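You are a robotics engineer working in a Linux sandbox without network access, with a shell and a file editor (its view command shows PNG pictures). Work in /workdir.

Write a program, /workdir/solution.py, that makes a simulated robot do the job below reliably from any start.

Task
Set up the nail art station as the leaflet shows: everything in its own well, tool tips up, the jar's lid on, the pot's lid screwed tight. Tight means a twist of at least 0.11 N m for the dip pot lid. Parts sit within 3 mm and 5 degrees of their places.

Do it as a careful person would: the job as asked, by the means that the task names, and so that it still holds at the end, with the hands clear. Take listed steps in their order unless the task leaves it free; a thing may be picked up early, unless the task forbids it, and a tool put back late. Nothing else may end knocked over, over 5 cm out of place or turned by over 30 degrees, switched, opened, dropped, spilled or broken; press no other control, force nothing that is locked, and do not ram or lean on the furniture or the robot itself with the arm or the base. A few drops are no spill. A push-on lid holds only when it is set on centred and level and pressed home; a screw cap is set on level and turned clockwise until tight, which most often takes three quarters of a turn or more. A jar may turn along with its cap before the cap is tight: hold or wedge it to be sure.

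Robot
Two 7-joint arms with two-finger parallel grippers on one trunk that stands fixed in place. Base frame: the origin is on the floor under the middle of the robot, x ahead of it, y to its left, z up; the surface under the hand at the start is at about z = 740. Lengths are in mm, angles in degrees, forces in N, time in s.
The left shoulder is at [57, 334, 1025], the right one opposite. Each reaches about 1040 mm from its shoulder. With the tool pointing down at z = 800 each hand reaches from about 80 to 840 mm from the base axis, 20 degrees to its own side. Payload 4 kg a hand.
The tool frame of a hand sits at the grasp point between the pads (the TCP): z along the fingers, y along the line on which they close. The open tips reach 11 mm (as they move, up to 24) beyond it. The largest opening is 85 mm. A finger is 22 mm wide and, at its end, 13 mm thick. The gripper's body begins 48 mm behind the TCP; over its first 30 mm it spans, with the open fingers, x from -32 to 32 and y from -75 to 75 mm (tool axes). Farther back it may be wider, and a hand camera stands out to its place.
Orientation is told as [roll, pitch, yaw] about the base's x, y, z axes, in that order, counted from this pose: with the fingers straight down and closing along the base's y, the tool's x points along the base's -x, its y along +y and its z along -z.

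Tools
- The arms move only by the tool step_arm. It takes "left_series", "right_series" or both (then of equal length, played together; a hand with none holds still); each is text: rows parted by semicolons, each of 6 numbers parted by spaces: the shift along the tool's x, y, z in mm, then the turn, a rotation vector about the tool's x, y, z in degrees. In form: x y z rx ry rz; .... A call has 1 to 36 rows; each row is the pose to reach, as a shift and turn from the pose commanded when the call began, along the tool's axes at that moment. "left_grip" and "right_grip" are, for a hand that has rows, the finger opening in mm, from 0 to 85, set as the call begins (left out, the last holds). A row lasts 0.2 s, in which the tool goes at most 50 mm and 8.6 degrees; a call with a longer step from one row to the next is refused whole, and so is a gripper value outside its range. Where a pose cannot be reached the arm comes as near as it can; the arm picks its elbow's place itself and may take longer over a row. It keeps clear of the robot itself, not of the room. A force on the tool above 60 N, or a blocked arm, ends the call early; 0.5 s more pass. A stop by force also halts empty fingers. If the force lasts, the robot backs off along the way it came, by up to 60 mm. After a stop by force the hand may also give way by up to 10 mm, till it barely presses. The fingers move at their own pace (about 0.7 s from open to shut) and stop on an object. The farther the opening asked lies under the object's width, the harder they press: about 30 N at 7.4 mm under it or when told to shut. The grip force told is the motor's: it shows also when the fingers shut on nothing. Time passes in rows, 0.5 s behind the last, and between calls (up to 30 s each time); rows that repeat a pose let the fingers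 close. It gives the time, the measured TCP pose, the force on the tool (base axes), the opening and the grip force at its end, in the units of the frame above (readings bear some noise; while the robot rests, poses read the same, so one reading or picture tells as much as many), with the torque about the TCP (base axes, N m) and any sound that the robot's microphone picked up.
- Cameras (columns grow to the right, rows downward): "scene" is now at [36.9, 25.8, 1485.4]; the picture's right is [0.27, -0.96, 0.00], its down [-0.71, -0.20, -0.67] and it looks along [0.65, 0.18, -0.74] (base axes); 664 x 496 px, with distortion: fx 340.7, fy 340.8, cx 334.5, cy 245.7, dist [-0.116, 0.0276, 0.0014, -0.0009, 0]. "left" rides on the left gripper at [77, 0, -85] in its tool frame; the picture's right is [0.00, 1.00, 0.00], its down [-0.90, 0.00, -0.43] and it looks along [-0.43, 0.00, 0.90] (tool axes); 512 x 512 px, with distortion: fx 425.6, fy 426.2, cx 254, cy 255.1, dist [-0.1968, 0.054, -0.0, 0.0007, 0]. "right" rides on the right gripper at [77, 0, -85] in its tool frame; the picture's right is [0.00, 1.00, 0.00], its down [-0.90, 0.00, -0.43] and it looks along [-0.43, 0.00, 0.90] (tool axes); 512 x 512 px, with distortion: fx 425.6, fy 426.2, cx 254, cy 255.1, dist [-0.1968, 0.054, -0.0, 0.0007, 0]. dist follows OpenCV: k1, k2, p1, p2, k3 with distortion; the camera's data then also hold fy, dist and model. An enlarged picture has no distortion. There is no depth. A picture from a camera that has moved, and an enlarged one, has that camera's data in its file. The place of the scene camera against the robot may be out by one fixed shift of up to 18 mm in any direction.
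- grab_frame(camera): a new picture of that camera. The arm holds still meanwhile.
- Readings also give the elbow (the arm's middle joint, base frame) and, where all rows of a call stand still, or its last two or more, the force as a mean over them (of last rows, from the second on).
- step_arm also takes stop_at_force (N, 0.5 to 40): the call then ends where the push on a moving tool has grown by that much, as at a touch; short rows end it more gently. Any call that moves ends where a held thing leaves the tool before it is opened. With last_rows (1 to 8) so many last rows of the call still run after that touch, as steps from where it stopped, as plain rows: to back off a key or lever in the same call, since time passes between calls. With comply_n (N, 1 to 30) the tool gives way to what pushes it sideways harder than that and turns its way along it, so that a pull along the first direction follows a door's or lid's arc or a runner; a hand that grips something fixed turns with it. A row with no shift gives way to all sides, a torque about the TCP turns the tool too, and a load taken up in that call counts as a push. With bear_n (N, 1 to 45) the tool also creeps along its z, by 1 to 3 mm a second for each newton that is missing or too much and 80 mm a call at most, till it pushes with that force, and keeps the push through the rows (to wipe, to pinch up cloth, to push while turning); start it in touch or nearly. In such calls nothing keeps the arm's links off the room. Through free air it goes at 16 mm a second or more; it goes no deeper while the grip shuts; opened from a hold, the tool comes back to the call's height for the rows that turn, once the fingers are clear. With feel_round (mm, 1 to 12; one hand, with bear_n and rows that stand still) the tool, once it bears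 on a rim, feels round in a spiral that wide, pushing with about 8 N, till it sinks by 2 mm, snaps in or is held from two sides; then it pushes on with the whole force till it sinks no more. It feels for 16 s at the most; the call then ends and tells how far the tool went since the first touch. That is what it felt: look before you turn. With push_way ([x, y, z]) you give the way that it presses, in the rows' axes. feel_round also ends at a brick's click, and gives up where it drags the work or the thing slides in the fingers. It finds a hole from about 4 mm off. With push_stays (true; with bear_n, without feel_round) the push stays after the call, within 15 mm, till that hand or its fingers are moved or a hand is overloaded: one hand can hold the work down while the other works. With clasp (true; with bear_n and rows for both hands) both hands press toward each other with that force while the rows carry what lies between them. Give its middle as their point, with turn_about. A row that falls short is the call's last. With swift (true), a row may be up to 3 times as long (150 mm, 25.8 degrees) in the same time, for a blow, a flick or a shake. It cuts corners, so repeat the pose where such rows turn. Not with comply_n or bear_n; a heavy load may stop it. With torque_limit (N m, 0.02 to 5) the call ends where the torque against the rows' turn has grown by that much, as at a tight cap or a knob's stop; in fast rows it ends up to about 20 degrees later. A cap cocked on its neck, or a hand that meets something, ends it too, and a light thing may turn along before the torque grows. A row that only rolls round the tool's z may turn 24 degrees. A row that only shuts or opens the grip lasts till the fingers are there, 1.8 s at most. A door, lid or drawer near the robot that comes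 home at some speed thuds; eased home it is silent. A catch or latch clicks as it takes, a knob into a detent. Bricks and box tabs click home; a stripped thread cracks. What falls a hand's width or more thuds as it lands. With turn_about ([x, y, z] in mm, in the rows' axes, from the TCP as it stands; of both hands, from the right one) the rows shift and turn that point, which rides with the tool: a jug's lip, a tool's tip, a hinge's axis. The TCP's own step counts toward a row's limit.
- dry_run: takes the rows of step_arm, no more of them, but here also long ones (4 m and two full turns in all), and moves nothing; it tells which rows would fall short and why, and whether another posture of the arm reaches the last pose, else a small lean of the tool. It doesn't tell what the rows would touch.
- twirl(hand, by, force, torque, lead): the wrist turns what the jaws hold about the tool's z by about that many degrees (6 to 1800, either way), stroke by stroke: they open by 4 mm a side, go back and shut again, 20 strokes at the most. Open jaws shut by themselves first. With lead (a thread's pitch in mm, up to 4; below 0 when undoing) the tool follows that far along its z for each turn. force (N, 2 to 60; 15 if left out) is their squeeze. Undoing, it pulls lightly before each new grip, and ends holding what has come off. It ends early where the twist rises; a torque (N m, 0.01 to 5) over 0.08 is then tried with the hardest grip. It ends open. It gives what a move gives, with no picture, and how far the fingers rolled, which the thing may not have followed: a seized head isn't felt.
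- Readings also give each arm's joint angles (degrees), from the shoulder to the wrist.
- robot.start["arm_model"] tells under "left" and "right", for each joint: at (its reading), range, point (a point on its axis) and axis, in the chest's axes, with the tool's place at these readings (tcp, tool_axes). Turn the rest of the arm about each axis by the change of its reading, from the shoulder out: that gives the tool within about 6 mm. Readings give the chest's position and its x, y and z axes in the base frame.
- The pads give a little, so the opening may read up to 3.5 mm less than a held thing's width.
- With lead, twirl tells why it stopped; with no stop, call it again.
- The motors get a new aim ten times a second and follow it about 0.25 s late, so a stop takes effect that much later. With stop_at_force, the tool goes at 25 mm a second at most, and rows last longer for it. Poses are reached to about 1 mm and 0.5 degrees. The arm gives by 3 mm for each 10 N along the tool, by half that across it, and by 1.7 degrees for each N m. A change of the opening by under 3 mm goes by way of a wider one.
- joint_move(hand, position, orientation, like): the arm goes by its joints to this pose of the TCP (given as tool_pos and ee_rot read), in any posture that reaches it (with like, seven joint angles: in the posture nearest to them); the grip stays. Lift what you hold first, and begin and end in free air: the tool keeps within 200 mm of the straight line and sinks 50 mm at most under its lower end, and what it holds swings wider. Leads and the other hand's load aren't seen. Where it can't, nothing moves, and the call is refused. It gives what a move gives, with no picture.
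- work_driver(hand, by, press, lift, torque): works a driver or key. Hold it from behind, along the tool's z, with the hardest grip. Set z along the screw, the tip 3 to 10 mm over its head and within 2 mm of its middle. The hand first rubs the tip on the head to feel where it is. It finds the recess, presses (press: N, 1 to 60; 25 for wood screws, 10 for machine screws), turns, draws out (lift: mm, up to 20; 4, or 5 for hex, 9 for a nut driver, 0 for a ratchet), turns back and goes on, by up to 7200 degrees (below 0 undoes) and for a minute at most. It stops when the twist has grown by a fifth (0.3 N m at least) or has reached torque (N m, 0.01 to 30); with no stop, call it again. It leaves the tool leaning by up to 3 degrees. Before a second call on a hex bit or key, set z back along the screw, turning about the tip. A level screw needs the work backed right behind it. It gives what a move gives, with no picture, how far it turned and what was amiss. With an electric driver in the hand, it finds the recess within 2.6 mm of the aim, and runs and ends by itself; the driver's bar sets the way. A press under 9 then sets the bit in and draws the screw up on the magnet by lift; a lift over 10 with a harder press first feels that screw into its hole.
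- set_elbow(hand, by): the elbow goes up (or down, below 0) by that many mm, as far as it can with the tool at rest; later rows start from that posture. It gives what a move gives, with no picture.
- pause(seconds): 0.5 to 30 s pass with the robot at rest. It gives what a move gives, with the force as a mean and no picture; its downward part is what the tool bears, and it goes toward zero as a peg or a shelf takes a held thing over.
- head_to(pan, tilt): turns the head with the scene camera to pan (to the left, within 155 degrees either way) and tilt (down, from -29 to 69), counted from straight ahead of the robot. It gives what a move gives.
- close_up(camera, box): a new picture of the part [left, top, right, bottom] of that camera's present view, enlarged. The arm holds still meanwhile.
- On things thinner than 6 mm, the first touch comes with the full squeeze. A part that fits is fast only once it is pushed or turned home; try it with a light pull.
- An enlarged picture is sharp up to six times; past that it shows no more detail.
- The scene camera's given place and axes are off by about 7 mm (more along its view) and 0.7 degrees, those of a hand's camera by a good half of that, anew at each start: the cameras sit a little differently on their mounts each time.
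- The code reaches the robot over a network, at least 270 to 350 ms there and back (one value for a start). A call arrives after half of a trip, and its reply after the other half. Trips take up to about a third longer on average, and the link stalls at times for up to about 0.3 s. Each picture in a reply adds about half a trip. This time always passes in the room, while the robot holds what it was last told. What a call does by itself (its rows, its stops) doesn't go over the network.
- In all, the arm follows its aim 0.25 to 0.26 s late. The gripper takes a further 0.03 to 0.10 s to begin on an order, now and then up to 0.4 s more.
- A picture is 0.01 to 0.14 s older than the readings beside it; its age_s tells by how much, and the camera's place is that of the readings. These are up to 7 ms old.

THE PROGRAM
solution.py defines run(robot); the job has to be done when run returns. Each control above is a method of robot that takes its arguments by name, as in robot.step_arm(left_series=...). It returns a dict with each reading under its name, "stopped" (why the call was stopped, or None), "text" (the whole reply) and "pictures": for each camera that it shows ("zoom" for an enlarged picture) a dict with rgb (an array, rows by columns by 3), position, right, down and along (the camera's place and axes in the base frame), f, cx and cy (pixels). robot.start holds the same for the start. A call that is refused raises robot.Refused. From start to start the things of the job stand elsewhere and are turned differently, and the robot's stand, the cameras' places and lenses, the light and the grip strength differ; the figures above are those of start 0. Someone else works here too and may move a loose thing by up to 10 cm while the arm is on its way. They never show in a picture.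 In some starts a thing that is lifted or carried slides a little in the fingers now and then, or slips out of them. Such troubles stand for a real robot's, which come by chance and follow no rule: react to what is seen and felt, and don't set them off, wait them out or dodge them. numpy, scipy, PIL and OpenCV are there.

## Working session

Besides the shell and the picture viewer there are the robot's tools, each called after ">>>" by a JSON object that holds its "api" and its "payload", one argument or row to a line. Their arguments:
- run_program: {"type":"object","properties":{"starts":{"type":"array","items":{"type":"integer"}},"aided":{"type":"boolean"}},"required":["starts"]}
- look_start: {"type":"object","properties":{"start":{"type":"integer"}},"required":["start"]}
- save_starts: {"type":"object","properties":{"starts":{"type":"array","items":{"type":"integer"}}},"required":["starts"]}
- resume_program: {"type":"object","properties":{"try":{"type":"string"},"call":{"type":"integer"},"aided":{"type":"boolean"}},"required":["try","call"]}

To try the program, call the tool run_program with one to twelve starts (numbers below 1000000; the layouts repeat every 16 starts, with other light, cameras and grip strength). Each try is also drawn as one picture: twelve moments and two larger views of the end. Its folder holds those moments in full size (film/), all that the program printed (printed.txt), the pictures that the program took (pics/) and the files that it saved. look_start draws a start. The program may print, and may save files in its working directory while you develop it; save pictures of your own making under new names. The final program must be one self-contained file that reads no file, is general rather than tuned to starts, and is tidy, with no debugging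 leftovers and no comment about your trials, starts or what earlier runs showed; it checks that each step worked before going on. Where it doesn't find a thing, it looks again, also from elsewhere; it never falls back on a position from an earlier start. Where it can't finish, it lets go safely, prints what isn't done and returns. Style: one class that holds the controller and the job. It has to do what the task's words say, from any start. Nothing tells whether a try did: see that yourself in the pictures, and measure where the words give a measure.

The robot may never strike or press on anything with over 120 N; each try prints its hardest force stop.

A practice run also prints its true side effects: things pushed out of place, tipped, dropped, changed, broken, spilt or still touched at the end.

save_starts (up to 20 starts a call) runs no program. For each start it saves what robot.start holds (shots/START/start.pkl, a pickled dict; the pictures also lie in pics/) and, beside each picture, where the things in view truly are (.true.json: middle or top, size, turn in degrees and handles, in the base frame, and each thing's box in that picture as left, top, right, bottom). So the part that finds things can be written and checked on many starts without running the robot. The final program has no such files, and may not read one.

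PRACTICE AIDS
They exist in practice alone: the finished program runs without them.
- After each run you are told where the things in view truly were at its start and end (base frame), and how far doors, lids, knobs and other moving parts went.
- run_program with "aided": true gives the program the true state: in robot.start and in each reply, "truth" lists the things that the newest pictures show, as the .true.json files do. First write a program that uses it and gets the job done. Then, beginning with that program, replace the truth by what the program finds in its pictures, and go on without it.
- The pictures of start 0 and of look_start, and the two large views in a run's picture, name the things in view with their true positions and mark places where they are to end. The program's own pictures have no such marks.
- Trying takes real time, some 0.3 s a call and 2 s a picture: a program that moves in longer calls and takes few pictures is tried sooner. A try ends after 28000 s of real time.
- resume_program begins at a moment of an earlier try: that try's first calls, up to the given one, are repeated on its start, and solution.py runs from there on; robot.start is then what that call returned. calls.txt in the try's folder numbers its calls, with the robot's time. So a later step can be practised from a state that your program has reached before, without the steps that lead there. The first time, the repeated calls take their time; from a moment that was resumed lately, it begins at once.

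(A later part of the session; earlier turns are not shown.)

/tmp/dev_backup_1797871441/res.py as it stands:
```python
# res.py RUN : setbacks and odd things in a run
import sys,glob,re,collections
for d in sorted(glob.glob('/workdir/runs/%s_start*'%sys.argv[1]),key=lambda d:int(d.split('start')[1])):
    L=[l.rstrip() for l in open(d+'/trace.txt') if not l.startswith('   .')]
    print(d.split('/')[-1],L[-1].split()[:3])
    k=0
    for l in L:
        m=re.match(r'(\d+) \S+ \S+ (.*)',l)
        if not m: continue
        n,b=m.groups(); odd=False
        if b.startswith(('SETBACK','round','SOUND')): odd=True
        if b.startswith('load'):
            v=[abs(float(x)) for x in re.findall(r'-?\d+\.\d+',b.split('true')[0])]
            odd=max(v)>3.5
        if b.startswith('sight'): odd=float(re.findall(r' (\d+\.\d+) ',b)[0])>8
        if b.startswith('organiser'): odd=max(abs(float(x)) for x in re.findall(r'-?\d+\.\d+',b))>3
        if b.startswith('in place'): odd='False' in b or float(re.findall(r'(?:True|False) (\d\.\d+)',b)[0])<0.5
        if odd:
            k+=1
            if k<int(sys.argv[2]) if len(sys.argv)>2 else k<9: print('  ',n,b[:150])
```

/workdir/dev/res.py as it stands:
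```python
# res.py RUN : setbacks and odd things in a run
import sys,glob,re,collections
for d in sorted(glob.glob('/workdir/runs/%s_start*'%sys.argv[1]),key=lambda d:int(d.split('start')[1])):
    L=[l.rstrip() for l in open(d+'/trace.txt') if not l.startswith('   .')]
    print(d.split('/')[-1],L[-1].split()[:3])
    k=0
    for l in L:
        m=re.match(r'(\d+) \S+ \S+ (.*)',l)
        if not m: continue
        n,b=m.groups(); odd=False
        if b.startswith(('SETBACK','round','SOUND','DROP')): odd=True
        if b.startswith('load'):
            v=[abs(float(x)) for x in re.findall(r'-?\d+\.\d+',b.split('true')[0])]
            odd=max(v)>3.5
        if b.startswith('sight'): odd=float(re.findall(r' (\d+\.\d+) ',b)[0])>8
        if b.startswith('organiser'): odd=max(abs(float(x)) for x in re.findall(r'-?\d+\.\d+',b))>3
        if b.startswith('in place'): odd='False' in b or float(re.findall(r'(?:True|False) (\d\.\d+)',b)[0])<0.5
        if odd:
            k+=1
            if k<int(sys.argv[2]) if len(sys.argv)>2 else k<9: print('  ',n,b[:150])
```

>>> {"api": "run_program", "payload": {
  "starts": [199,512,589,489,555,416,432,438,598,409,420,496],
  "aided": true
}}

```text
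start 199: the program ran to its end; ended at 1015 s after 395 calls; force stops 0; side effects: none; picture: runs/036_start199/film.png
truly, at the start (base frame, mm): desk organiser middle [439.0, 12.0, 757.0], turned -92.0 degrees; amber polish bottle middle [450.0, -282.0, 778.0], turned 170.0 degrees; ivory polish bottle middle [453.0, -194.0, 778.0], turned 138.0 degrees; jade polish bottle middle [335.0, -182.0, 778.0], turned 85.0 degrees; cocoa polish bottle middle [649.0, -160.0, 778.0], turned 26.0 degrees; mixing saucer middle [597.0, -16.0, 749.0], turned -110.0 degrees; dip pot middle [628.0, 311.0, 772.0], turned 13.0 degrees; wipes jar middle [585.0, 438.0, 769.0], turned 137.0 degrees; wipes jar lid middle [330.0, 241.0, 755.0], turned -110.0 degrees; marbling tool middle [494.0, 270.0, 758.0], turned -64.0 degrees; striping brush middle [514.0, 236.0, 758.0], turned -64.0 degrees; flat brush middle [475.0, 306.0, 758.0], turned -64.0 degrees; dip pot lid middle [350.0, -257.0, 747.0], turned -97.0 degrees; brush rest middle [483.0, 265.0, 749.0], turned -64.0 degrees; teal mailer right inner wall middle [443.0, 505.0, 741.0], turned to -0.0 degrees (shut 90.0, open 0.0); teal mailer right wall top middle [443.0, 535.0, 741.0], turned to -0.0 degrees (shut 90.0, open 0.0)
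truly, at the end (base frame, mm): desk organiser middle [439.0, 12.0, 757.0], turned -92.0 degrees; amber polish bottle middle [402.0, 131.0, 794.0], turned -165.0 degrees; ivory polish bottle middle [399.0, 77.0, 794.0], turned 177.0 degrees; jade polish bottle middle [398.0, 26.0, 794.0], turned 178.0 degrees; cocoa polish bottle middle [396.0, -27.0, 794.0], turned 68.0 degrees; mixing saucer middle [394.0, -95.0, 776.0], turned -92.0 degrees; dip pot middle [483.0, 120.0, 784.0], turned -92.0 degrees; wipes jar middle [481.0, 43.0, 783.0], turned 105.0 degrees; wipes jar lid middle [482.0, 43.0, 820.0], turned -113.0 degrees; marbling tool middle [483.0, -30.0, 813.0], turned -93.0 degrees; striping brush middle [481.0, -70.0, 816.0], turned -107.0 degrees; flat brush middle [479.0, -110.0, 811.0], turned -92.0 degrees; dip pot lid middle [483.0, 120.0, 814.0], turned 126.0 degrees; wrist rest middle [383.0, -520.0, 757.0], turned -92.0 degrees; pleated filter middle [498.0, -580.0, 750.0], turned -85.0 degrees; teal mailer right outer wall middle [443.0, 565.0, 741.0], turned to -0.0 degrees (shut 90.0, open 0.0)
truly, parts that move: teal mailer right inner wall turns from 90 (shut) to 0 (open) degrees: -0 at the start, -0 to -0 on the way, -0 at the end; teal mailer right wall top turns from 90 (shut) to 0 (open) degrees: -0 at the start, -0 to -0 on the way, -0 at the end; teal mailer right outer wall turns from 90 (shut) to 0 (open) degrees: -0 at the start, -0 to -0 on the way, -0 at the end; teal mailer right lid wing turns from 90 (shut) to 0 (open) degrees: 0 at the start, 0 to 0 on the way, 0 at the end; teal mailer right back ear turns from 90 (shut) to 0 (open) degrees: 0 at the start, 0 to 0 on the way, 0 at the end
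213 ivory it is not where it was
The station is set up.

start 512: the program ran to its end; ended at 921 s after 365 calls; force stops 0; side effects: none; picture: runs/036_start512/film.png
truly, at the start (base frame, mm): desk organiser middle [557.0, 99.0, 757.0], turned -100.0 degrees; amber polish bottle middle [722.0, -94.0, 778.0], turned -38.0 degrees; ivory polish bottle middle [535.0, -231.0, 778.0], turned 176.0 degrees; jade polish bottle middle [463.0, -186.0, 778.0], turned -52.0 degrees; cocoa polish bottle middle [477.0, -115.0, 778.0], turned 53.0 degrees; mixing saucer middle [598.0, -145.0, 749.0], turned 79.0 degrees; dip pot middle [745.0, 239.0, 772.0], turned 168.0 degrees; wipes jar middle [694.0, 526.0, 769.0], turned 154.0 degrees; wipes jar lid middle [743.0, 114.0, 755.0], turned -135.0 degrees; marbling tool middle [618.0, 350.0, 758.0], turned -98.0 degrees; striping brush middle [615.0, 310.0, 758.0], turned -98.0 degrees; flat brush middle [622.0, 390.0, 758.0], turned -98.0 degrees; dip pot lid middle [704.0, -207.0, 747.0], turned 166.0 degrees; brush rest middle [606.0, 352.0, 749.0], turned -98.0 degrees; teal mailer right inner wall middle [543.0, 554.0, 741.0], turned to -0.0 degrees (shut 90.0, open 0.0)
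truly, at the end (base frame, mm): desk organiser middle [557.0, 99.0, 757.0], turned -100.0 degrees; amber polish bottle middle [538.0, 222.0, 794.0], turned 16.0 degrees; ivory polish bottle middle [528.0, 168.0, 794.0], turned 80.0 degrees; jade polish bottle middle [518.0, 119.0, 794.0], turned -11.0 degrees; cocoa polish bottle middle [509.0, 66.0, 794.0], turned 43.0 degrees; mixing saucer middle [498.0, 0.0, 776.0], turned -100.0 degrees; dip pot middle [617.0, 200.0, 784.0], turned 80.0 degrees; wipes jar middle [603.0, 123.0, 783.0], turned 129.0 degrees; wipes jar lid middle [603.0, 122.0, 820.0], turned -130.0 degrees; marbling tool middle [594.0, 52.0, 813.0], turned -130.0 degrees; striping brush middle [587.0, 12.0, 816.0], turned -115.0 degrees; flat brush middle [580.0, -28.0, 811.0], turned -100.0 degrees; dip pot lid middle [617.0, 200.0, 814.0], turned 21.0 degrees; wrist rest middle [483.0, -470.0, 757.0], turned -92.0 degrees; teal mailer right front ear middle [465.0, 624.0, 741.0], turned to -0.0 degrees (shut 90.0, open 0.0); teal mailer right inner wall middle [543.0, 554.0, 741.0], turned to -0.0 degrees (shut 90.0, open 0.0)
truly, parts that move: teal mailer right inner wall turns from 90 (shut) to 0 (open) degrees: -0 at the start, -0 to -0 on the way, -0 at the end; teal mailer right front ear turns from 90 (shut) to 0 (open) degrees: -0 at the start, -0 to -0 on the way, -0 at the end; teal mailer right wall top turns from 90 (shut) to 0 (open) degrees: -0 at the start, -0 to -0 on the way, -0 at the end; teal mailer right lid wing turns from 90 (shut) to 0 (open) degrees: 0 at the start, 0 to 0 on the way, 0 at the end; teal mailer right back ear turns from 90 (shut) to 0 (open) degrees: 0 at the start, 0 to 0 on the way, 0 at the end
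The station is set up.

start 589: the program ran to its end; ended at 855 s after 345 calls; force stops 0; side effects: none; picture: runs/036_start589/film.png
truly, at the start (base frame, mm): desk organiser middle [536.0, -87.0, 757.0], turned -92.0 degrees; amber polish bottle middle [488.0, -282.0, 778.0], turned 4.0 degrees; ivory polish bottle middle [707.0, -403.0, 778.0], turned 74.0 degrees; jade polish bottle middle [636.0, -398.0, 778.0], turned -111.0 degrees; cocoa polish bottle middle [487.0, -350.0, 778.0], turned 59.0 degrees; mixing saucer middle [679.0, -206.0, 749.0], turned 118.0 degrees; dip pot middle [662.0, 290.0, 772.0], turned 85.0 degrees; wipes jar middle [714.0, 98.0, 769.0], turned 90.0 degrees; wipes jar lid middle [730.0, -14.0, 755.0], turned 54.0 degrees; marbling tool middle [588.0, 194.0, 758.0], turned -94.0 degrees; striping brush middle [589.0, 153.0, 758.0], turned -94.0 degrees; flat brush middle [589.0, 234.0, 758.0], turned -94.0 degrees; dip pot lid middle [704.0, -102.0, 747.0], turned 113.0 degrees; brush rest middle [576.0, 194.0, 749.0], turned -94.0 degrees; teal mailer right inner wall middle [543.0, 405.0, 741.0], turned to -0.0 degrees (shut 90.0, open 0.0); teal mailer right wall top middle [543.0, 435.0, 741.0], turned to -0.0 degrees (shut 90.0, open 0.0)
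truly, at the end (base frame, mm): desk organiser middle [536.0, -87.0, 757.0], turned -92.0 degrees; amber polish bottle middle [499.0, 31.0, 794.0], turned 32.0 degrees; ivory polish bottle middle [497.0, -21.0, 794.0], turned 178.0 degrees; jade polish bottle middle [493.0, -75.0, 794.0], turned -1.0 degrees; cocoa polish bottle middle [493.0, -125.0, 794.0], turned 73.0 degrees; mixing saucer middle [492.0, -193.0, 776.0], turned -92.0 degrees; dip pot middle [579.0, 21.0, 784.0], turned -93.0 degrees; wipes jar middle [577.0, -56.0, 783.0], turned 73.0 degrees; wipes jar lid middle [578.0, -55.0, 820.0], turned 81.0 degrees; marbling tool middle [579.0, -129.0, 813.0], turned -91.0 degrees; striping brush middle [578.0, -169.0, 816.0], turned -107.0 degrees; flat brush middle [577.0, -209.0, 811.0], turned -92.0 degrees; dip pot lid middle [579.0, 21.0, 814.0], turned -100.0 degrees; wrist rest middle [483.0, -620.0, 757.0], turned -92.0 degrees; teal mailer front wall middle [464.0, 580.0, 741.0], turned to 0.0 degrees (shut 90.0, open 0.0); teal mailer middle [543.0, 580.0, 741.0], turned -90.0 degrees
truly, parts that move: teal mailer right inner wall turns from 90 (shut) to 0 (open) degrees: -0 at the start, -0 to -0 on the way, -0 at the end; teal mailer right wall top turns from 90 (shut) to 0 (open) degrees: -0 at the start, -0 to -0 on the way, -0 at the end; teal mailer front wall turns from 90 (shut) to 0 (open) degrees: 0 at the start, 0 to 0 on the way, 0 at the end; teal mailer right front ear turns from 90 (shut) to 0 (open) degrees: -0 at the start, -0 to -0 on the way, -0 at the end
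The station is set up.

start 489: the program ran to its end; ended at 771 s after 310 calls; force stops 0; side effects: none; picture: runs/036_start489/film.png
truly, at the start (base frame, mm): desk organiser middle [427.0, 93.0, 757.0], turned -98.0 degrees; amber polish bottle middle [498.0, -157.0, 778.0], turned -90.0 degrees; ivory polish bottle middle [551.0, -111.0, 778.0], turned 106.0 degrees; jade polish bottle middle [469.0, -256.0, 778.0], turned 32.0 degrees; cocoa polish bottle middle [347.0, -115.0, 778.0], turned -94.0 degrees; mixing saucer middle [698.0, -156.0, 749.0], turned -52.0 degrees; dip pot middle [677.0, 276.0, 772.0], turned 91.0 degrees; wipes jar middle [570.0, 481.0, 769.0], turned 113.0 degrees; wipes jar lid middle [589.0, 194.0, 755.0], turned -52.0 degrees; marbling tool middle [489.0, 345.0, 758.0], turned -100.0 degrees; striping brush middle [485.0, 305.0, 758.0], turned -100.0 degrees; flat brush middle [494.0, 385.0, 758.0], turned -100.0 degrees; dip pot lid middle [582.0, 17.0, 747.0], turned -133.0 degrees; brush rest middle [477.0, 347.0, 749.0], turned -100.0 degrees; teal mailer right inner wall middle [443.0, 555.0, 741.0], turned to -0.0 degrees (shut 90.0, open 0.0); teal mailer right wall top middle [443.0, 585.0, 741.0], turned to -0.0 degrees (shut 90.0, open 0.0)
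truly, at the end (base frame, mm): desk organiser middle [427.0, 93.0, 757.0], turned -98.0 degrees; amber polish bottle middle [402.0, 215.0, 794.0], turned -83.0 degrees; ivory polish bottle middle [394.0, 163.0, 794.0], turned 172.0 degrees; jade polish bottle middle [387.0, 111.0, 794.0], turned 82.0 degrees; cocoa polish bottle middle [381.0, 60.0, 794.0], turned -58.0 degrees; mixing saucer middle [374.0, -8.0, 776.0], turned -98.0 degrees; dip pot middle [481.0, 197.0, 784.0], turned 83.0 degrees; wipes jar middle [472.0, 119.0, 783.0], turned 90.0 degrees; wipes jar lid middle [471.0, 119.0, 820.0], turned -43.0 degrees; marbling tool middle [466.0, 47.0, 813.0], turned -98.0 degrees; striping brush middle [461.0, 8.0, 816.0], turned -112.0 degrees; flat brush middle [456.0, -31.0, 811.0], turned -97.0 degrees; dip pot lid middle [481.0, 197.0, 814.0], turned 55.0 degrees; teal mailer right inner wall middle [443.0, 555.0, 741.0], turned to -0.0 degrees (shut 90.0, open 0.0); teal mailer right wall top middle [443.0, 585.0, 741.0], turned to -0.0 degrees (shut 90.0, open 0.0); pleated filter middle [498.0, -530.0, 750.0], turned -85.0 degrees
truly, parts that move: teal mailer right inner wall turns from 90 (shut) to 0 (open) degrees: -0 at the start, -0 to -0 on the way, -0 at the end; teal mailer right wall top turns from 90 (shut) to 0 (open) degrees: -0 at the start, -0 to -0 on the way, -0 at the end; teal mailer right outer wall turns from 90 (shut) to 0 (open) degrees: -0 at the start, -0 to -0 on the way, -0 at the end; teal mailer right back ear turns from 90 (shut) to 0 (open) degrees: 0 at the start, 0 to 0 on the way, 0 at the end; teal mailer right lid wing turns from 90 (shut) to 0 (open) degrees: 0 at the start, 0 to 0 on the way, 0 at the end
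The station is set up.

start 555: the program ran to its end; ended at 829 s after 328 calls; force stops 0; side effects: none; picture: runs/036_start555/film.png
truly, at the start (base frame, mm): desk organiser middle [488.0, -45.0, 757.0], turned -91.0 degrees; amber polish bottle middle [369.0, -193.0, 778.0], turned -173.0 degrees; ivory polish bottle middle [533.0, -431.0, 778.0], turned 168.0 degrees; jade polish bottle middle [421.0, -370.0, 778.0], turned 178.0 degrees; cocoa polish bottle middle [364.0, 15.0, 778.0], turned -90.0 degrees; mixing saucer middle [552.0, -309.0, 749.0], turned -48.0 degrees; dip pot middle [662.0, 151.0, 772.0], turned 51.0 degrees; wipes jar middle [616.0, 235.0, 769.0], turned 159.0 degrees; wipes jar lid middle [632.0, -204.0, 755.0], turned 127.0 degrees; marbling tool middle [473.0, 252.0, 758.0], turned -110.0 degrees; striping brush middle [462.0, 213.0, 758.0], turned -110.0 degrees; flat brush middle [485.0, 290.0, 758.0], turned -110.0 degrees; dip pot lid middle [464.0, -277.0, 747.0], turned 1.0 degrees; brush rest middle [462.0, 256.0, 749.0], turned -110.0 degrees; teal mailer right inner wall middle [493.0, 404.0, 741.0], turned to -0.0 degrees (shut 90.0, open 0.0); station leaflet middle [839.0, -69.0, 873.0], turned -88.0 degrees
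truly, at the end (base frame, mm): desk organiser middle [488.0, -45.0, 757.0], turned -91.0 degrees; amber polish bottle middle [449.0, 73.0, 794.0], turned -140.0 degrees; ivory polish bottle middle [448.0, 20.0, 794.0], turned -92.0 degrees; jade polish bottle middle [447.0, -32.0, 794.0], turned -90.0 degrees; cocoa polish bottle middle [446.0, -84.0, 794.0], turned -92.0 degrees; mixing saucer middle [446.0, -152.0, 776.0], turned -91.0 degrees; dip pot middle [530.0, 64.0, 784.0], turned -91.0 degrees; wipes jar middle [529.0, -14.0, 783.0], turned 128.0 degrees; wipes jar lid middle [529.0, -15.0, 820.0], turned 157.0 degrees; marbling tool middle [532.0, -86.0, 813.0], turned -91.0 degrees; striping brush middle [531.0, -126.0, 816.0], turned -121.0 degrees; flat brush middle [530.0, -166.0, 811.0], turned -91.0 degrees; dip pot lid middle [530.0, 64.0, 814.0], turned -150.0 degrees; wrist rest middle [433.0, -620.0, 757.0], turned -92.0 degrees; teal mailer middle [493.0, 580.0, 741.0], turned -90.0 degrees; teal mailer front wall middle [414.0, 580.0, 741.0], turned to 0.0 degrees (shut 90.0, open 0.0)
truly, parts that move: teal mailer right inner wall turns from 90 (shut) to 0 (open) degrees: -0 at the start, -0 to -0 on the way, -0 at the end; teal mailer front wall turns from 90 (shut) to 0 (open) degrees: 0 at the start, 0 to 0 on the way, 0 at the end; teal mailer right front ear turns from 90 (shut) to 0 (open) degrees: -0 at the start, -0 to -0 on the way, -0 at the end; teal mailer right wall top turns from 90 (shut) to 0 (open) degrees: -0 at the start, -0 to -0 on the way, -0 at the end; teal mailer right outer wall turns from 90 (shut) to 0 (open) degrees: -0 at the start, -0 to -0 on the way, -0 at the end
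The station is set up.

start 416: the program ran to its end; ended at 1021 s after 412 calls; force stops 0; side effects: none; picture: runs/036_start416/film.png
truly, at the start (base frame, mm): desk organiser middle [557.0, 99.0, 757.0], turned -100.0 degrees; amber polish bottle middle [722.0, -94.0, 778.0], turned -38.0 degrees; ivory polish bottle middle [535.0, -231.0, 778.0], turned 176.0 degrees; jade polish bottle middle [463.0, -186.0, 778.0], turned -52.0 degrees; cocoa polish bottle middle [477.0, -115.0, 778.0], turned 53.0 degrees; mixing saucer middle [598.0, -145.0, 749.0], turned 79.0 degrees; dip pot middle [745.0, 239.0, 772.0], turned 168.0 degrees; wipes jar middle [694.0, 526.0, 769.0], turned 154.0 degrees; wipes jar lid middle [743.0, 114.0, 755.0], turned -135.0 degrees; marbling tool middle [618.0, 350.0, 758.0], turned -98.0 degrees; striping brush middle [615.0, 310.0, 758.0], turned -98.0 degrees; flat brush middle [622.0, 390.0, 758.0], turned -98.0 degrees; dip pot lid middle [704.0, -207.0, 747.0], turned 166.0 degrees; brush rest middle [606.0, 352.0, 749.0], turned -98.0 degrees; pleated filter middle [598.0, -415.0, 750.0], turned -94.0 degrees; teal mailer right inner wall middle [543.0, 554.0, 741.0], turned to -0.0 degrees (shut 90.0, open 0.0)
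truly, at the end (base frame, mm): desk organiser middle [557.0, 99.0, 757.0], turned -100.0 degrees; amber polish bottle middle [537.0, 222.0, 794.0], turned 13.0 degrees; ivory polish bottle middle [528.0, 169.0, 794.0], turned 80.0 degrees; jade polish bottle middle [519.0, 118.0, 794.0], turned -10.0 degrees; cocoa polish bottle middle [509.0, 67.0, 794.0], turned 43.0 degrees; mixing saucer middle [498.0, 0.0, 776.0], turned -100.0 degrees; dip pot middle [616.0, 200.0, 784.0], turned 79.0 degrees; wipes jar middle [602.0, 122.0, 783.0], turned 128.0 degrees; wipes jar lid middle [602.0, 121.0, 820.0], turned -117.0 degrees; marbling tool middle [593.0, 51.0, 813.0], turned -100.0 degrees; striping brush middle [586.0, 12.0, 816.0], turned -130.0 degrees; flat brush middle [579.0, -28.0, 811.0], turned -100.0 degrees; dip pot lid middle [616.0, 200.0, 814.0], turned 20.0 degrees; wrist rest middle [483.0, -470.0, 757.0], turned -92.0 degrees; teal mailer right front ear middle [465.0, 624.0, 741.0], turned to -0.0 degrees (shut 90.0, open 0.0); teal mailer right inner wall middle [543.0, 554.0, 741.0], turned to -0.0 degrees (shut 90.0, open 0.0)
truly, parts that move: teal mailer right inner wall turns from 90 (shut) to 0 (open) degrees: -0 at the start, -0 to -0 on the way, -0 at the end; teal mailer right front ear turns from 90 (shut) to 0 (open) degrees: -0 at the start, -0 to -0 on the way, -0 at the end; teal mailer right wall top turns from 90 (shut) to 0 (open) degrees: -0 at the start, -0 to -0 on the way, -0 at the end; teal mailer right lid wing turns from 90 (shut) to 0 (open) degrees: 0 at the start, 0 to 0 on the way, 0 at the end; teal mailer right back ear turns from 90 (shut) to 0 (open) degrees: 0 at the start, 0 to 0 on the way, 0 at the end
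87 jar lid it was moved
The station is set up.

start 432: the program ran to its end; ended at 938 s after 381 calls; force stops 0; side effects: none; picture: runs/036_start432/film.png
truly, at the start (base frame, mm): desk organiser middle [557.0, 99.0, 757.0], turned -100.0 degrees; amber polish bottle middle [722.0, -94.0, 778.0], turned -38.0 degrees; ivory polish bottle middle [535.0, -231.0, 778.0], turned 176.0 degrees; jade polish bottle middle [463.0, -185.0, 778.0], turned -52.0 degrees; cocoa polish bottle middle [477.0, -115.0, 778.0], turned 53.0 degrees; mixing saucer middle [598.0, -145.0, 749.0], turned 79.0 degrees; dip pot middle [745.0, 239.0, 772.0], turned 168.0 degrees; wipes jar middle [694.0, 526.0, 769.0], turned 154.0 degrees; wipes jar lid middle [743.0, 114.0, 755.0], turned -135.0 degrees; marbling tool middle [618.0, 350.0, 758.0], turned -98.0 degrees; striping brush middle [615.0, 310.0, 758.0], turned -98.0 degrees; flat brush middle [622.0, 390.0, 758.0], turned -98.0 degrees; dip pot lid middle [704.0, -206.0, 747.0], turned 166.0 degrees; brush rest middle [606.0, 352.0, 749.0], turned -98.0 degrees; teal mailer right inner wall middle [543.0, 555.0, 741.0], turned to -0.0 degrees (shut 90.0, open 0.0); pleated filter middle [598.0, -415.0, 750.0], turned -94.0 degrees
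truly, at the end (base frame, mm): desk organiser middle [557.0, 99.0, 757.0], turned -100.0 degrees; amber polish bottle middle [538.0, 222.0, 794.0], turned -3.0 degrees; ivory polish bottle middle [527.0, 170.0, 794.0], turned 169.0 degrees; jade polish bottle middle [519.0, 119.0, 794.0], turned -11.0 degrees; cocoa polish bottle middle [509.0, 68.0, 794.0], turned 58.0 degrees; mixing saucer middle [498.0, 0.0, 776.0], turned -101.0 degrees; dip pot middle [616.0, 200.0, 784.0], turned 79.0 degrees; wipes jar middle [603.0, 122.0, 783.0], turned 129.0 degrees; wipes jar lid middle [602.0, 122.0, 820.0], turned -115.0 degrees; marbling tool middle [594.0, 52.0, 813.0], turned -131.0 degrees; striping brush middle [584.0, 11.0, 816.0], turned -116.0 degrees; flat brush middle [579.0, -27.0, 811.0], turned -100.0 degrees; dip pot lid middle [616.0, 200.0, 814.0], turned 19.0 degrees; wrist rest middle [483.0, -470.0, 757.0], turned -92.0 degrees; teal mailer right front ear middle [465.0, 624.0, 741.0], turned to -0.0 degrees (shut 90.0, open 0.0); teal mailer right inner wall middle [543.0, 555.0, 741.0], turned to -0.0 degrees (shut 90.0, open 0.0)
truly, parts that move: teal mailer right inner wall turns from 90 (shut) to 0 (open) degrees: -0 at the start, -0 to -0 on the way, -0 at the end; teal mailer right front ear turns from 90 (shut) to 0 (open) degrees: -0 at the start, -0 to -0 on the way, -0 at the end; teal mailer right wall top turns from 90 (shut) to 0 (open) degrees: -0 at the start, -0 to -0 on the way, -0 at the end; teal mailer right lid wing turns from 90 (shut) to 0 (open) degrees: 0 at the start, 0 to 0 on the way, 0 at the end; teal mailer right back ear turns from 90 (shut) to 0 (open) degrees: 0 at the start, 0 to 0 on the way, 0 at the end
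92 jar lid it was moved
The station is set up.

start 438: the program ran to its end; ended at 870 s after 344 calls; force stops 0; side effects: none; picture: runs/036_start438/film.png
truly, at the start (base frame, mm): desk organiser middle [498.0, 90.0, 757.0], turned -90.0 degrees; amber polish bottle middle [373.0, 14.0, 778.0], turned 39.0 degrees; ivory polish bottle middle [668.0, -253.0, 778.0], turned -107.0 degrees; jade polish bottle middle [659.0, -21.0, 778.0], turned -57.0 degrees; cocoa polish bottle middle [714.0, 40.0, 778.0], turned -97.0 degrees; mixing saucer middle [678.0, -145.0, 749.0], turned -104.0 degrees; dip pot middle [709.0, 231.0, 772.0], turned -23.0 degrees; wipes jar middle [676.0, 404.0, 769.0], turned 134.0 degrees; wipes jar lid middle [672.0, 119.0, 755.0], turned 22.0 degrees; marbling tool middle [503.0, 392.0, 758.0], turned -99.0 degrees; striping brush middle [500.0, 352.0, 758.0], turned -99.0 degrees; flat brush middle [508.0, 431.0, 758.0], turned -99.0 degrees; dip pot lid middle [509.0, -211.0, 747.0], turned 158.0 degrees; brush rest middle [492.0, 394.0, 749.0], turned -99.0 degrees; pleated filter middle [548.0, -415.0, 750.0], turned -94.0 degrees; teal mailer right inner wall middle [493.0, 554.0, 741.0], turned to -0.0 degrees (shut 90.0, open 0.0)
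truly, at the end (base frame, mm): desk organiser middle [498.0, 90.0, 757.0], turned -90.0 degrees; amber polish bottle middle [457.0, 208.0, 794.0], turned 39.0 degrees; ivory polish bottle middle [455.0, 154.0, 794.0], turned 1.0 degrees; jade polish bottle middle [457.0, 102.0, 794.0], turned 0.0 degrees; cocoa polish bottle middle [456.0, 50.0, 794.0], turned -82.0 degrees; mixing saucer middle [458.0, -17.0, 776.0], turned -90.0 degrees; dip pot middle [538.0, 200.0, 784.0], turned -90.0 degrees; wipes jar middle [538.0, 122.0, 783.0], turned 103.0 degrees; wipes jar lid middle [537.0, 122.0, 820.0], turned 47.0 degrees; marbling tool middle [543.0, 50.0, 813.0], turned -122.0 degrees; striping brush middle [543.0, 10.0, 816.0], turned -105.0 degrees; flat brush middle [543.0, -30.0, 811.0], turned -90.0 degrees; dip pot lid middle [538.0, 200.0, 814.0], turned 8.0 degrees; wrist rest middle [433.0, -470.0, 757.0], turned -92.0 degrees; teal mailer right inner wall middle [493.0, 554.0, 741.0], turned to -0.0 degrees (shut 90.0, open 0.0); teal mailer right wall top middle [493.0, 585.0, 741.0], turned to -0.0 degrees (shut 90.0, open 0.0)
truly, parts that move: teal mailer right inner wall turns from 90 (shut) to 0 (open) degrees: -0 at the start, -0 to -0 on the way, -0 at the end; teal mailer right wall top turns from 90 (shut) to 0 (open) degrees: -0 at the start, -0 to -0 on the way, -0 at the end; teal mailer right outer wall turns from 90 (shut) to 0 (open) degrees: -0 at the start, -0 to -0 on the way, -0 at the end; teal mailer right lid wing turns from 90 (shut) to 0 (open) degrees: 0 at the start, 0 to 0 on the way, 0 at the end
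65 jar lid it was moved
The station is set up.

start 598: the program ran to its end; ended at 1073 s after 448 calls; force stops 0; side effects: none; picture: runs/036_start598/film.png
truly, at the start (base frame, mm): desk organiser middle [498.0, 90.0, 757.0], turned -90.0 degrees; amber polish bottle middle [373.0, 14.0, 778.0], turned 39.0 degrees; ivory polish bottle middle [668.0, -252.0, 778.0], turned -107.0 degrees; jade polish bottle middle [659.0, -21.0, 778.0], turned -57.0 degrees; cocoa polish bottle middle [714.0, 40.0, 778.0], turned -97.0 degrees; mixing saucer middle [678.0, -145.0, 749.0], turned -104.0 degrees; dip pot middle [709.0, 231.0, 772.0], turned -23.0 degrees; wipes jar middle [676.0, 404.0, 769.0], turned 134.0 degrees; wipes jar lid middle [672.0, 119.0, 755.0], turned 22.0 degrees; marbling tool middle [503.0, 392.0, 758.0], turned -99.0 degrees; striping brush middle [500.0, 352.0, 758.0], turned -99.0 degrees; flat brush middle [508.0, 431.0, 758.0], turned -99.0 degrees; dip pot lid middle [509.0, -211.0, 747.0], turned 158.0 degrees; brush rest middle [492.0, 394.0, 749.0], turned -99.0 degrees; teal mailer right inner wall middle [493.0, 555.0, 741.0], turned to -0.0 degrees (shut 90.0, open 0.0)
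truly, at the end (base frame, mm): desk organiser middle [498.0, 90.0, 757.0], turned -90.0 degrees; amber polish bottle middle [456.0, 207.0, 794.0], turned 42.0 degrees; ivory polish bottle middle [457.0, 155.0, 794.0], turned -1.0 degrees; jade polish bottle middle [456.0, 103.0, 794.0], turned -2.0 degrees; cocoa polish bottle middle [457.0, 50.0, 794.0], turned -83.0 degrees; mixing saucer middle [457.0, -17.0, 776.0], turned -90.0 degrees; dip pot middle [538.0, 200.0, 784.0], turned -90.0 degrees; wipes jar middle [539.0, 123.0, 783.0], turned 127.0 degrees; wipes jar lid middle [539.0, 123.0, 820.0], turned 21.0 degrees; marbling tool middle [543.0, 50.0, 813.0], turned -121.0 degrees; striping brush middle [543.0, 10.0, 816.0], turned -105.0 degrees; flat brush middle [543.0, -30.0, 811.0], turned -90.0 degrees; dip pot lid middle [538.0, 200.0, 814.0], turned 21.0 degrees; teal mailer right inner wall middle [493.0, 555.0, 741.0], turned to -0.0 degrees (shut 90.0, open 0.0); wrist rest middle [433.0, -470.0, 757.0], turned -92.0 degrees; teal mailer right wall top middle [493.0, 585.0, 741.0], turned to -0.0 degrees (shut 90.0, open 0.0)
truly, parts that move: teal mailer right inner wall turns from 90 (shut) to 0 (open) degrees: -0 at the start, -0 to -0 on the way, -0 at the end; teal mailer right wall top turns from 90 (shut) to 0 (open) degrees: -0 at the start, -0 to -0 on the way, -0 at the end; teal mailer right outer wall turns from 90 (shut) to 0 (open) degrees: -0 at the start, -0 to -0 on the way, -0 at the end; teal mailer right lid wing turns from 90 (shut) to 0 (open) degrees: 0 at the start, 0 to 0 on the way, 0 at the end
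40 jar it slipped out of the fingers
179 saucer it slipped out of the fingers
The station is set up.

start 409: the program ran to its end; ended at 822 s after 360 calls; force stops 0; side effects: none; picture: runs/036_start409/film.png
truly, at the start (base frame, mm): desk organiser middle [427.0, 93.0, 757.0], turned -98.0 degrees; amber polish bottle middle [498.0, -157.0, 778.0], turned -90.0 degrees; ivory polish bottle middle [551.0, -111.0, 778.0], turned 106.0 degrees; jade polish bottle middle [469.0, -256.0, 778.0], turned 32.0 degrees; cocoa polish bottle middle [347.0, -115.0, 778.0], turned -94.0 degrees; mixing saucer middle [698.0, -156.0, 749.0], turned -52.0 degrees; dip pot middle [677.0, 276.0, 772.0], turned 91.0 degrees; wipes jar middle [570.0, 481.0, 769.0], turned 113.0 degrees; wipes jar lid middle [589.0, 194.0, 755.0], turned -52.0 degrees; marbling tool middle [489.0, 345.0, 758.0], turned -100.0 degrees; striping brush middle [485.0, 305.0, 758.0], turned -100.0 degrees; flat brush middle [494.0, 385.0, 758.0], turned -100.0 degrees; dip pot lid middle [582.0, 17.0, 747.0], turned -133.0 degrees; brush rest middle [477.0, 347.0, 749.0], turned -100.0 degrees; pleated filter middle [498.0, -415.0, 750.0], turned -94.0 degrees; fan guard middle [623.0, -470.0, 751.0], turned -88.0 degrees
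truly, at the end (base frame, mm): desk organiser middle [427.0, 93.0, 757.0], turned -98.0 degrees; amber polish bottle middle [402.0, 216.0, 794.0], turned -84.0 degrees; ivory polish bottle middle [395.0, 163.0, 794.0], turned 173.0 degrees; jade polish bottle middle [388.0, 111.0, 794.0], turned 83.0 degrees; cocoa polish bottle middle [380.0, 60.0, 794.0], turned -57.0 degrees; mixing saucer middle [373.0, -8.0, 776.0], turned -98.0 degrees; dip pot middle [481.0, 196.0, 784.0], turned 83.0 degrees; wipes jar middle [471.0, 120.0, 783.0], turned 93.0 degrees; wipes jar lid middle [470.0, 120.0, 820.0], turned -44.0 degrees; marbling tool middle [466.0, 48.0, 813.0], turned -98.0 degrees; striping brush middle [461.0, 7.0, 816.0], turned -113.0 degrees; flat brush middle [456.0, -31.0, 811.0], turned -98.0 degrees; dip pot lid middle [481.0, 197.0, 814.0], turned 55.0 degrees; teal mailer right inner wall middle [443.0, 555.0, 741.0], turned to -0.0 degrees (shut 90.0, open 0.0); teal mailer right wall top middle [443.0, 585.0, 741.0], turned to -0.0 degrees (shut 90.0, open 0.0); pleated filter middle [498.0, -530.0, 750.0], turned -85.0 degrees
truly, parts that move: teal mailer right inner wall turns from 90 (shut) to 0 (open) degrees: -0 at the start, -0 to -0 on the way, -0 at the end; teal mailer right wall top turns from 90 (shut) to 0 (open) degrees: -0 at the start, -0 to -0 on the way, -0 at the end; teal mailer right outer wall turns from 90 (shut) to 0 (open) degrees: -0 at the start, -0 to -0 on the way, -0 at the end; teal mailer right back ear turns from 90 (shut) to 0 (open) degrees: 0 at the start, 0 to 0 on the way, 0 at the end; teal mailer right lid wing turns from 90 (shut) to 0 (open) degrees: 0 at the start, 0 to 0 on the way, 0 at the end
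The station is set up.

start 420: the program ran to its end; ended at 885 s after 382 calls; force stops 0; side effects: none; picture: runs/036_start420/film.png
truly, at the start (base frame, mm): desk organiser middle [443.0, 171.0, 757.0], turned -91.0 degrees; amber polish bottle middle [534.0, -34.0, 778.0], turned -23.0 degrees; ivory polish bottle middle [591.0, 233.0, 778.0], turned -29.0 degrees; jade polish bottle middle [490.0, -189.0, 778.0], turned 67.0 degrees; cocoa polish bottle middle [361.0, -179.0, 778.0], turned 176.0 degrees; mixing saucer middle [574.0, -146.0, 749.0], turned 36.0 degrees; dip pot middle [547.0, 513.0, 772.0], turned 9.0 degrees; wipes jar middle [698.0, 423.0, 769.0], turned 165.0 degrees; wipes jar lid middle [591.0, 45.0, 755.0], turned 27.0 degrees; marbling tool middle [505.0, 407.0, 758.0], turned -73.0 degrees; striping brush middle [520.0, 369.0, 758.0], turned -73.0 degrees; flat brush middle [492.0, 444.0, 758.0], turned -73.0 degrees; dip pot lid middle [611.0, 165.0, 747.0], turned 162.0 degrees; brush rest middle [494.0, 403.0, 749.0], turned -73.0 degrees; teal mailer right inner wall middle [443.0, 605.0, 741.0], turned to -0.0 degrees (shut 90.0, open 0.0); teal mailer right wall top middle [443.0, 635.0, 741.0], turned to -0.0 degrees (shut 90.0, open 0.0)
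truly, at the end (base frame, mm): desk organiser middle [443.0, 171.0, 757.0], turned -91.0 degrees; amber polish bottle middle [404.0, 289.0, 794.0], turned -24.0 degrees; ivory polish bottle middle [402.0, 236.0, 794.0], turned -91.0 degrees; jade polish bottle middle [401.0, 185.0, 794.0], turned 90.0 degrees; cocoa polish bottle middle [399.0, 133.0, 794.0], turned -141.0 degrees; mixing saucer middle [401.0, 65.0, 776.0], turned -92.0 degrees; dip pot middle [486.0, 279.0, 784.0], turned -90.0 degrees; wipes jar middle [485.0, 202.0, 783.0], turned 150.0 degrees; wipes jar lid middle [485.0, 202.0, 820.0], turned 57.0 degrees; marbling tool middle [487.0, 130.0, 813.0], turned -91.0 degrees; striping brush middle [486.0, 89.0, 816.0], turned -105.0 degrees; flat brush middle [484.0, 50.0, 811.0], turned -91.0 degrees; dip pot lid middle [486.0, 279.0, 814.0], turned 30.0 degrees; dust collector case middle [433.0, -670.0, 780.0], turned -90.0 degrees; teal mailer right inner wall middle [443.0, 605.0, 741.0], turned to -0.0 degrees (shut 90.0, open 0.0); pleated filter middle [498.0, -480.0, 750.0], turned -85.0 degrees
truly, parts that move: teal mailer right inner wall turns from 90 (shut) to 0 (open) degrees: -0 at the start, -0 to -0 on the way, -0 at the end; teal mailer right wall top turns from 90 (shut) to 0 (open) degrees: -0 at the start, -0 to -0 on the way, -0 at the end; teal mailer right outer wall turns from 90 (shut) to 0 (open) degrees: -0 at the start, -0 to -0 on the way, -0 at the end; teal mailer right lid wing turns from 90 (shut) to 0 (open) degrees: 0 at the start, 0 to 0 on the way, 0 at the end
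The station is set up.

start 496: the program ran to its end; ended at 867 s after 353 calls; force stops 0; side effects: none; picture: runs/036_start496/film.png
truly, at the start (base frame, mm): desk organiser middle [557.0, 99.0, 757.0], turned -100.0 degrees; amber polish bottle middle [722.0, -94.0, 778.0], turned -38.0 degrees; ivory polish bottle middle [535.0, -231.0, 778.0], turned 176.0 degrees; jade polish bottle middle [463.0, -186.0, 778.0], turned -52.0 degrees; cocoa polish bottle middle [477.0, -115.0, 778.0], turned 53.0 degrees; mixing saucer middle [598.0, -145.0, 749.0], turned 79.0 degrees; dip pot middle [745.0, 239.0, 772.0], turned 168.0 degrees; wipes jar middle [694.0, 526.0, 769.0], turned 154.0 degrees; wipes jar lid middle [743.0, 114.0, 755.0], turned -135.0 degrees; marbling tool middle [618.0, 350.0, 758.0], turned -98.0 degrees; striping brush middle [615.0, 310.0, 758.0], turned -98.0 degrees; flat brush middle [622.0, 390.0, 758.0], turned -98.0 degrees; dip pot lid middle [704.0, -207.0, 747.0], turned 166.0 degrees; brush rest middle [606.0, 352.0, 749.0], turned -98.0 degrees; pleated filter middle [598.0, -415.0, 750.0], turned -94.0 degrees; wrist rest middle [483.0, -470.0, 757.0], turned -92.0 degrees
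truly, at the end (base frame, mm): desk organiser middle [557.0, 99.0, 757.0], turned -100.0 degrees; amber polish bottle middle [537.0, 223.0, 794.0], turned -8.0 degrees; ivory polish bottle middle [528.0, 169.0, 794.0], turned 170.0 degrees; jade polish bottle middle [519.0, 118.0, 794.0], turned -11.0 degrees; cocoa polish bottle middle [509.0, 68.0, 794.0], turned 58.0 degrees; mixing saucer middle [498.0, 0.0, 776.0], turned -100.0 degrees; dip pot middle [616.0, 200.0, 784.0], turned 80.0 degrees; wipes jar middle [603.0, 123.0, 783.0], turned 128.0 degrees; wipes jar lid middle [603.0, 123.0, 820.0], turned -130.0 degrees; marbling tool middle [594.0, 51.0, 813.0], turned -130.0 degrees; striping brush middle [586.0, 12.0, 816.0], turned -116.0 degrees; flat brush middle [579.0, -27.0, 811.0], turned -101.0 degrees; dip pot lid middle [616.0, 200.0, 814.0], turned 20.0 degrees; wrist rest middle [483.0, -470.0, 757.0], turned -92.0 degrees; teal mailer right front ear middle [465.0, 624.0, 741.0], turned to -0.0 degrees (shut 90.0, open 0.0); teal mailer right inner wall middle [543.0, 554.0, 741.0], turned to -0.0 degrees (shut 90.0, open 0.0)
truly, parts that move: teal mailer right front ear turns from 90 (shut) to 0 (open) degrees: -0 at the start, -0 to -0 on the way, -0 at the end; teal mailer right inner wall turns from 90 (shut) to 0 (open) degrees: -0 at the start, -0 to -0 on the way, -0 at the end; teal mailer right wall top turns from 90 (shut) to 0 (open) degrees: -0 at the start, -0 to -0 on the way, -0 at the end; teal mailer right lid wing turns from 90 (shut) to 0 (open) degrees: 0 at the start, 0 to 0 on the way, 0 at the end; teal mailer right back ear turns from 90 (shut) to 0 (open) degrees: 0 at the start, 0 to 0 on the way, 0 at the end
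The station is set up.
```

```bash
cd /workdir/dev; python3 res.py 036 12; echo; for d in ../runs/036_start*; do echo "$(basename $d) $(grep -h ' leaflets' $d/trace.txt | tail -1 | cut -d' ' -f4- | cut -c1-120)"; grep -h ' find ' $d/trace.txt | awk '{for(i=1;i<=NF;i++) if($i ~ /^[0-9]\.[0-9][0-9]$/){ if($i<0.56) print "    ",$0; break}}' | cut -c1-140 | head -6; done
```

```text
036_start199 ['394', 't1000', 'r2012']
   213 SETBACK ivory it is not where it was @sight<sight<pick<put_away
   219 round ivory [476.0, 239.9] False None [[453.0, -194.0, 778.0], 0]
036_start409 ['359', 't808', 'r1737']
   61 load pot [0.1, -0.1, 5.0] [0.0, -0.3, 0.2] err[0.1, 0.3, 0.8] true@82.0/0
036_start416 ['411', 't1008', 'r1998']
   87 sight jar lid 68.60 [510.6, -9.7, 773.9]@-0.1 err[-68.4, -4.7, -0.1] true@-135.0/0
   87 SETBACK jar lid it was moved @pick<put_away
   91 sight jar lid 68.76 [579.2, -5.0, 773.9]@-0.1 err[0.2, -0.0, -0.1] true@-135.0/0
036_start420 ['381', 't871', 'r1816']
   275 sight striping brush 100.25 [452.7, 348.9, 758.0]@17.2/90.0 err[-0.4, 0.5, 0.0] true@-73.0/90
036_start432 ['380', 't925', 'r1910']
   92 sight jar lid 68.60 [511.4, -9.3, 774.0]@-0.1 err[-68.6, -2.3, 0.0] true@-135.0/0
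   92 SETBACK jar lid it was moved @pick<put_away
   96 sight jar lid 68.50 [579.8, -6.9, 774.0]@-0.1 err[-0.2, 0.1, 0.0] true@-135.0/0
   380 in place striping brush True 0.40 [0.6, 0.7] 0.00 err[1.9, 0.8, -0.3] true@-116.0/3
036_start438 ['343', 't856', 'r1816']
   65 sight jar lid 74.33 [744.5, 102.0, 740.0]@0.0 err[0.5, -0.0, 0.0] true@18.0/0
   65 SETBACK jar lid it was moved @pick<put_away
   201 load jade [1.1, 0.7, 0.5] [-0.6, 1.2, 6.1] err[-0.4, -0.9, -0.2] true@-6.0/1
036_start489 ['309', 't757', 'r1660']
036_start496 ['352', 't854', 'r1786']
036_start512 ['364', 't906', 'r1855']
   201 load jade [0.9, -0.2, 0.2] [0.5, 1.1, 4.7] err[0.5, -0.9, 0.0] true@-14.0/1
036_start555 ['327', 't815', 'r1727']
036_start589 ['344', 't842', 'r1757']
036_start598 ['447', 't1059', 'r2040']
   40 SETBACK jar it slipped out of the fingers @play<travel<reach_out<line_up<insert<put_away
   48 round jar [650.1, 351.0] True [653.1, 400.0, 740.6]@0.0 err[0.1, -0.0, 0.6] true@158.0/0
   179 SETBACK saucer it slipped out of the fingers @play<travel<reach_out<line_up<insert<put_away
   188 round saucer [523.9, -52.4] True [523.9, -85.0, 767.1]@-85.6/89.6 err[-0.4, 1.1, -0.9] true@4.0/90
   325 sight flat brush 99.97 [443.4, 442.4, 758.0]@-9.4/90.0 err[0.1, 0.7, -0.0] true@-99.0/90

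036_start199 leaflets [733.8, -4.5, 740.0]@-93.0
     49 t170 r745 find ivory 0.38 0.32 [512.8, 256.0, 740.0]@35.1 err[59.8, 450.0, -0.0] true@138.0/0
     121 t370 r1096 find ivory 0.25 0.21 [472.7, 247.4, 740.0]@30.1 err[19.7, 441.4, -0.0] true@138.0/0
     213 t555 r1366 find ivory 0.37 0.25 [497.1, 248.9, 740.0]@36.3 err[44.1, 442.9, -0.0] true@138.0/0
     213 t555 r1369 find ivory 0.30 0.26 [514.2, 256.3, 740.0]@23.9 err[61.2, 450.3, -0.0] true@138.0/0
     219 t577 r1409 find ivory 0.26 0.20 [513.5, 252.5, 740.0]@22.4 err[60.5, 446.5, -0.0] true@138.0/0
036_start409 leaflets [759.9, 136.3, 740.0]@-98.2
036_start416 leaflets [846.6, -15.4, 739.9]@-99.2 [886.3, 690.8, 739.9]@-90.0
     31 t118 r645 find jar 0.51 0.65 [693.7, 525.6, 739.9]@0.0 err[-0.3, -0.4, -0.1] true@154.0/0
     31 t118 r647 find jar 0.51 0.65 [693.6, 525.7, 739.9]@0.0 err[-0.4, -0.3, -0.1] true@154.0/0
     91 t255 r938 find jar lid 0.20 0.20 [501.5, -6.0, 773.9]@-0.0 err[-77.5, -1.0, -0.1] true@-135.0/0
     163 t477 r1301 find saucer 0.53 0.82 [596.9, -145.2, 739.9]@-0.0 err[-1.1, -0.2, -0.1] true@79.0/0
     163 t477 r1302 find saucer 0.53 0.82 [596.9, -145.2, 739.9]@-0.0 err[-1.1, -0.2, -0.1] true@79.0/0
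036_start420 leaflets [771.4, 169.3, 740.1]@-95.3
     32 t86 r454 find striping brush 0.54 0.66 [548.6, 376.4, 758.1]@-164.1/90.0 err[-38.8, -11.7, 0.1] true@-73.0/90
036_start432 leaflets [847.0, -18.6, 740.0]@-99.4
     27 t80 r260 find pot 0.52 0.85 [746.4, 238.0, 740.0]@79.8 err[1.4, -1.0, 0.0] true@168.0/0
     96 t253 r934 find jar lid 0.20 0.19 [489.4, -13.4, 774.0]@0.0 err[-90.6, -6.4, 0.0] true@-135.0/0
     168 t463 r1278 find saucer 0.49 0.81 [597.7, -145.0, 740.0]@-0.0 err[-0.3, -0.0, 0.0] true@79.0/0
     168 t463 r1281 find saucer 0.49 0.81 [597.7, -145.0, 740.0]@-0.0 err[-0.3, -0.0, 0.0] true@79.0/0
     171 t475 r1299 find saucer 0.54 0.84 [597.2, -144.3, 740.0]@-0.0 err[-0.8, 0.7, 0.0] true@79.0/0
     171 t475 r1301 find saucer 0.54 0.83 [597.3, -144.3, 740.0]@-0.0 err[-0.7, 0.7, 0.0] true@79.0/0
036_start438 leaflets [818.2, 88.0, 740.0]@-97.3
     65 t196 r772 find jar lid 0.00 0.00 None 
     244 t630 r1516 find flat brush 0.52 0.63 [542.9, 425.8, 758.0]@170.6/90.0 err[-29.7, 5.4, 0.0] true@-99.0/90
     244 t630 r1519 find flat brush 0.52 0.63 [542.9, 425.8, 758.0]@170.6/90.0 err[-29.7, 5.4, 0.0] true@-99.0/90
036_start489 leaflets [761.5, 135.6, 740.0]@-98.5
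036_start496 leaflets [844.8, -19.2, 740.0]@-99.1 [884.0, 692.1, 740.0]@-89.9
036_start512 leaflets [846.0, -17.1, 740.0]@-99.1 [883.9, 745.6, 740.0]@-89.6
036_start555 leaflets [748.8, -71.7, 739.9]@-88.8 [839.2, 649.7, 739.9]@-90.1
036_start589 leaflets [882.8, 652.2, 739.9]@-89.7 [831.0, -135.2, 739.9]@-82.5
036_start598 leaflets [817.7, 88.8, 740.0]@-97.1 [835.0, 742.2, 740.0]@-89.8
     29 t79 r319 find flat brush 0.55 0.64 [542.0, 425.9, 758.0]@170.7/90.0 err[-30.6, 5.5, -0.0] true@-99.0/90
     33 t118 r602 find jar 0.49 0.73 [675.1, 404.3, 740.0]@-0.0 err[-0.9, 0.3, -0.0] true@134.0/0
     33 t118 r607 find jar 0.49 0.73 [675.1, 404.3, 740.0]@-0.0 err[-0.9, 0.3, -0.0] true@134.0/0
     48 t155 r683 find jar 0.50 0.76 [653.0, 400.0, 740.0]@0.0 err[0.0, 0.0, -0.0] true@158.0/0
     50 t179 r728 find jar 0.54 0.75 [652.8, 399.7, 740.0]@-0.0 err[-0.2, -0.3, -0.0] true@158.0/0
     50 t179 r729 find jar 0.54 0.75 [652.8, 399.7, 740.0]@-0.0 err[-0.2, -0.3, -0.0] true@158.0/0
```

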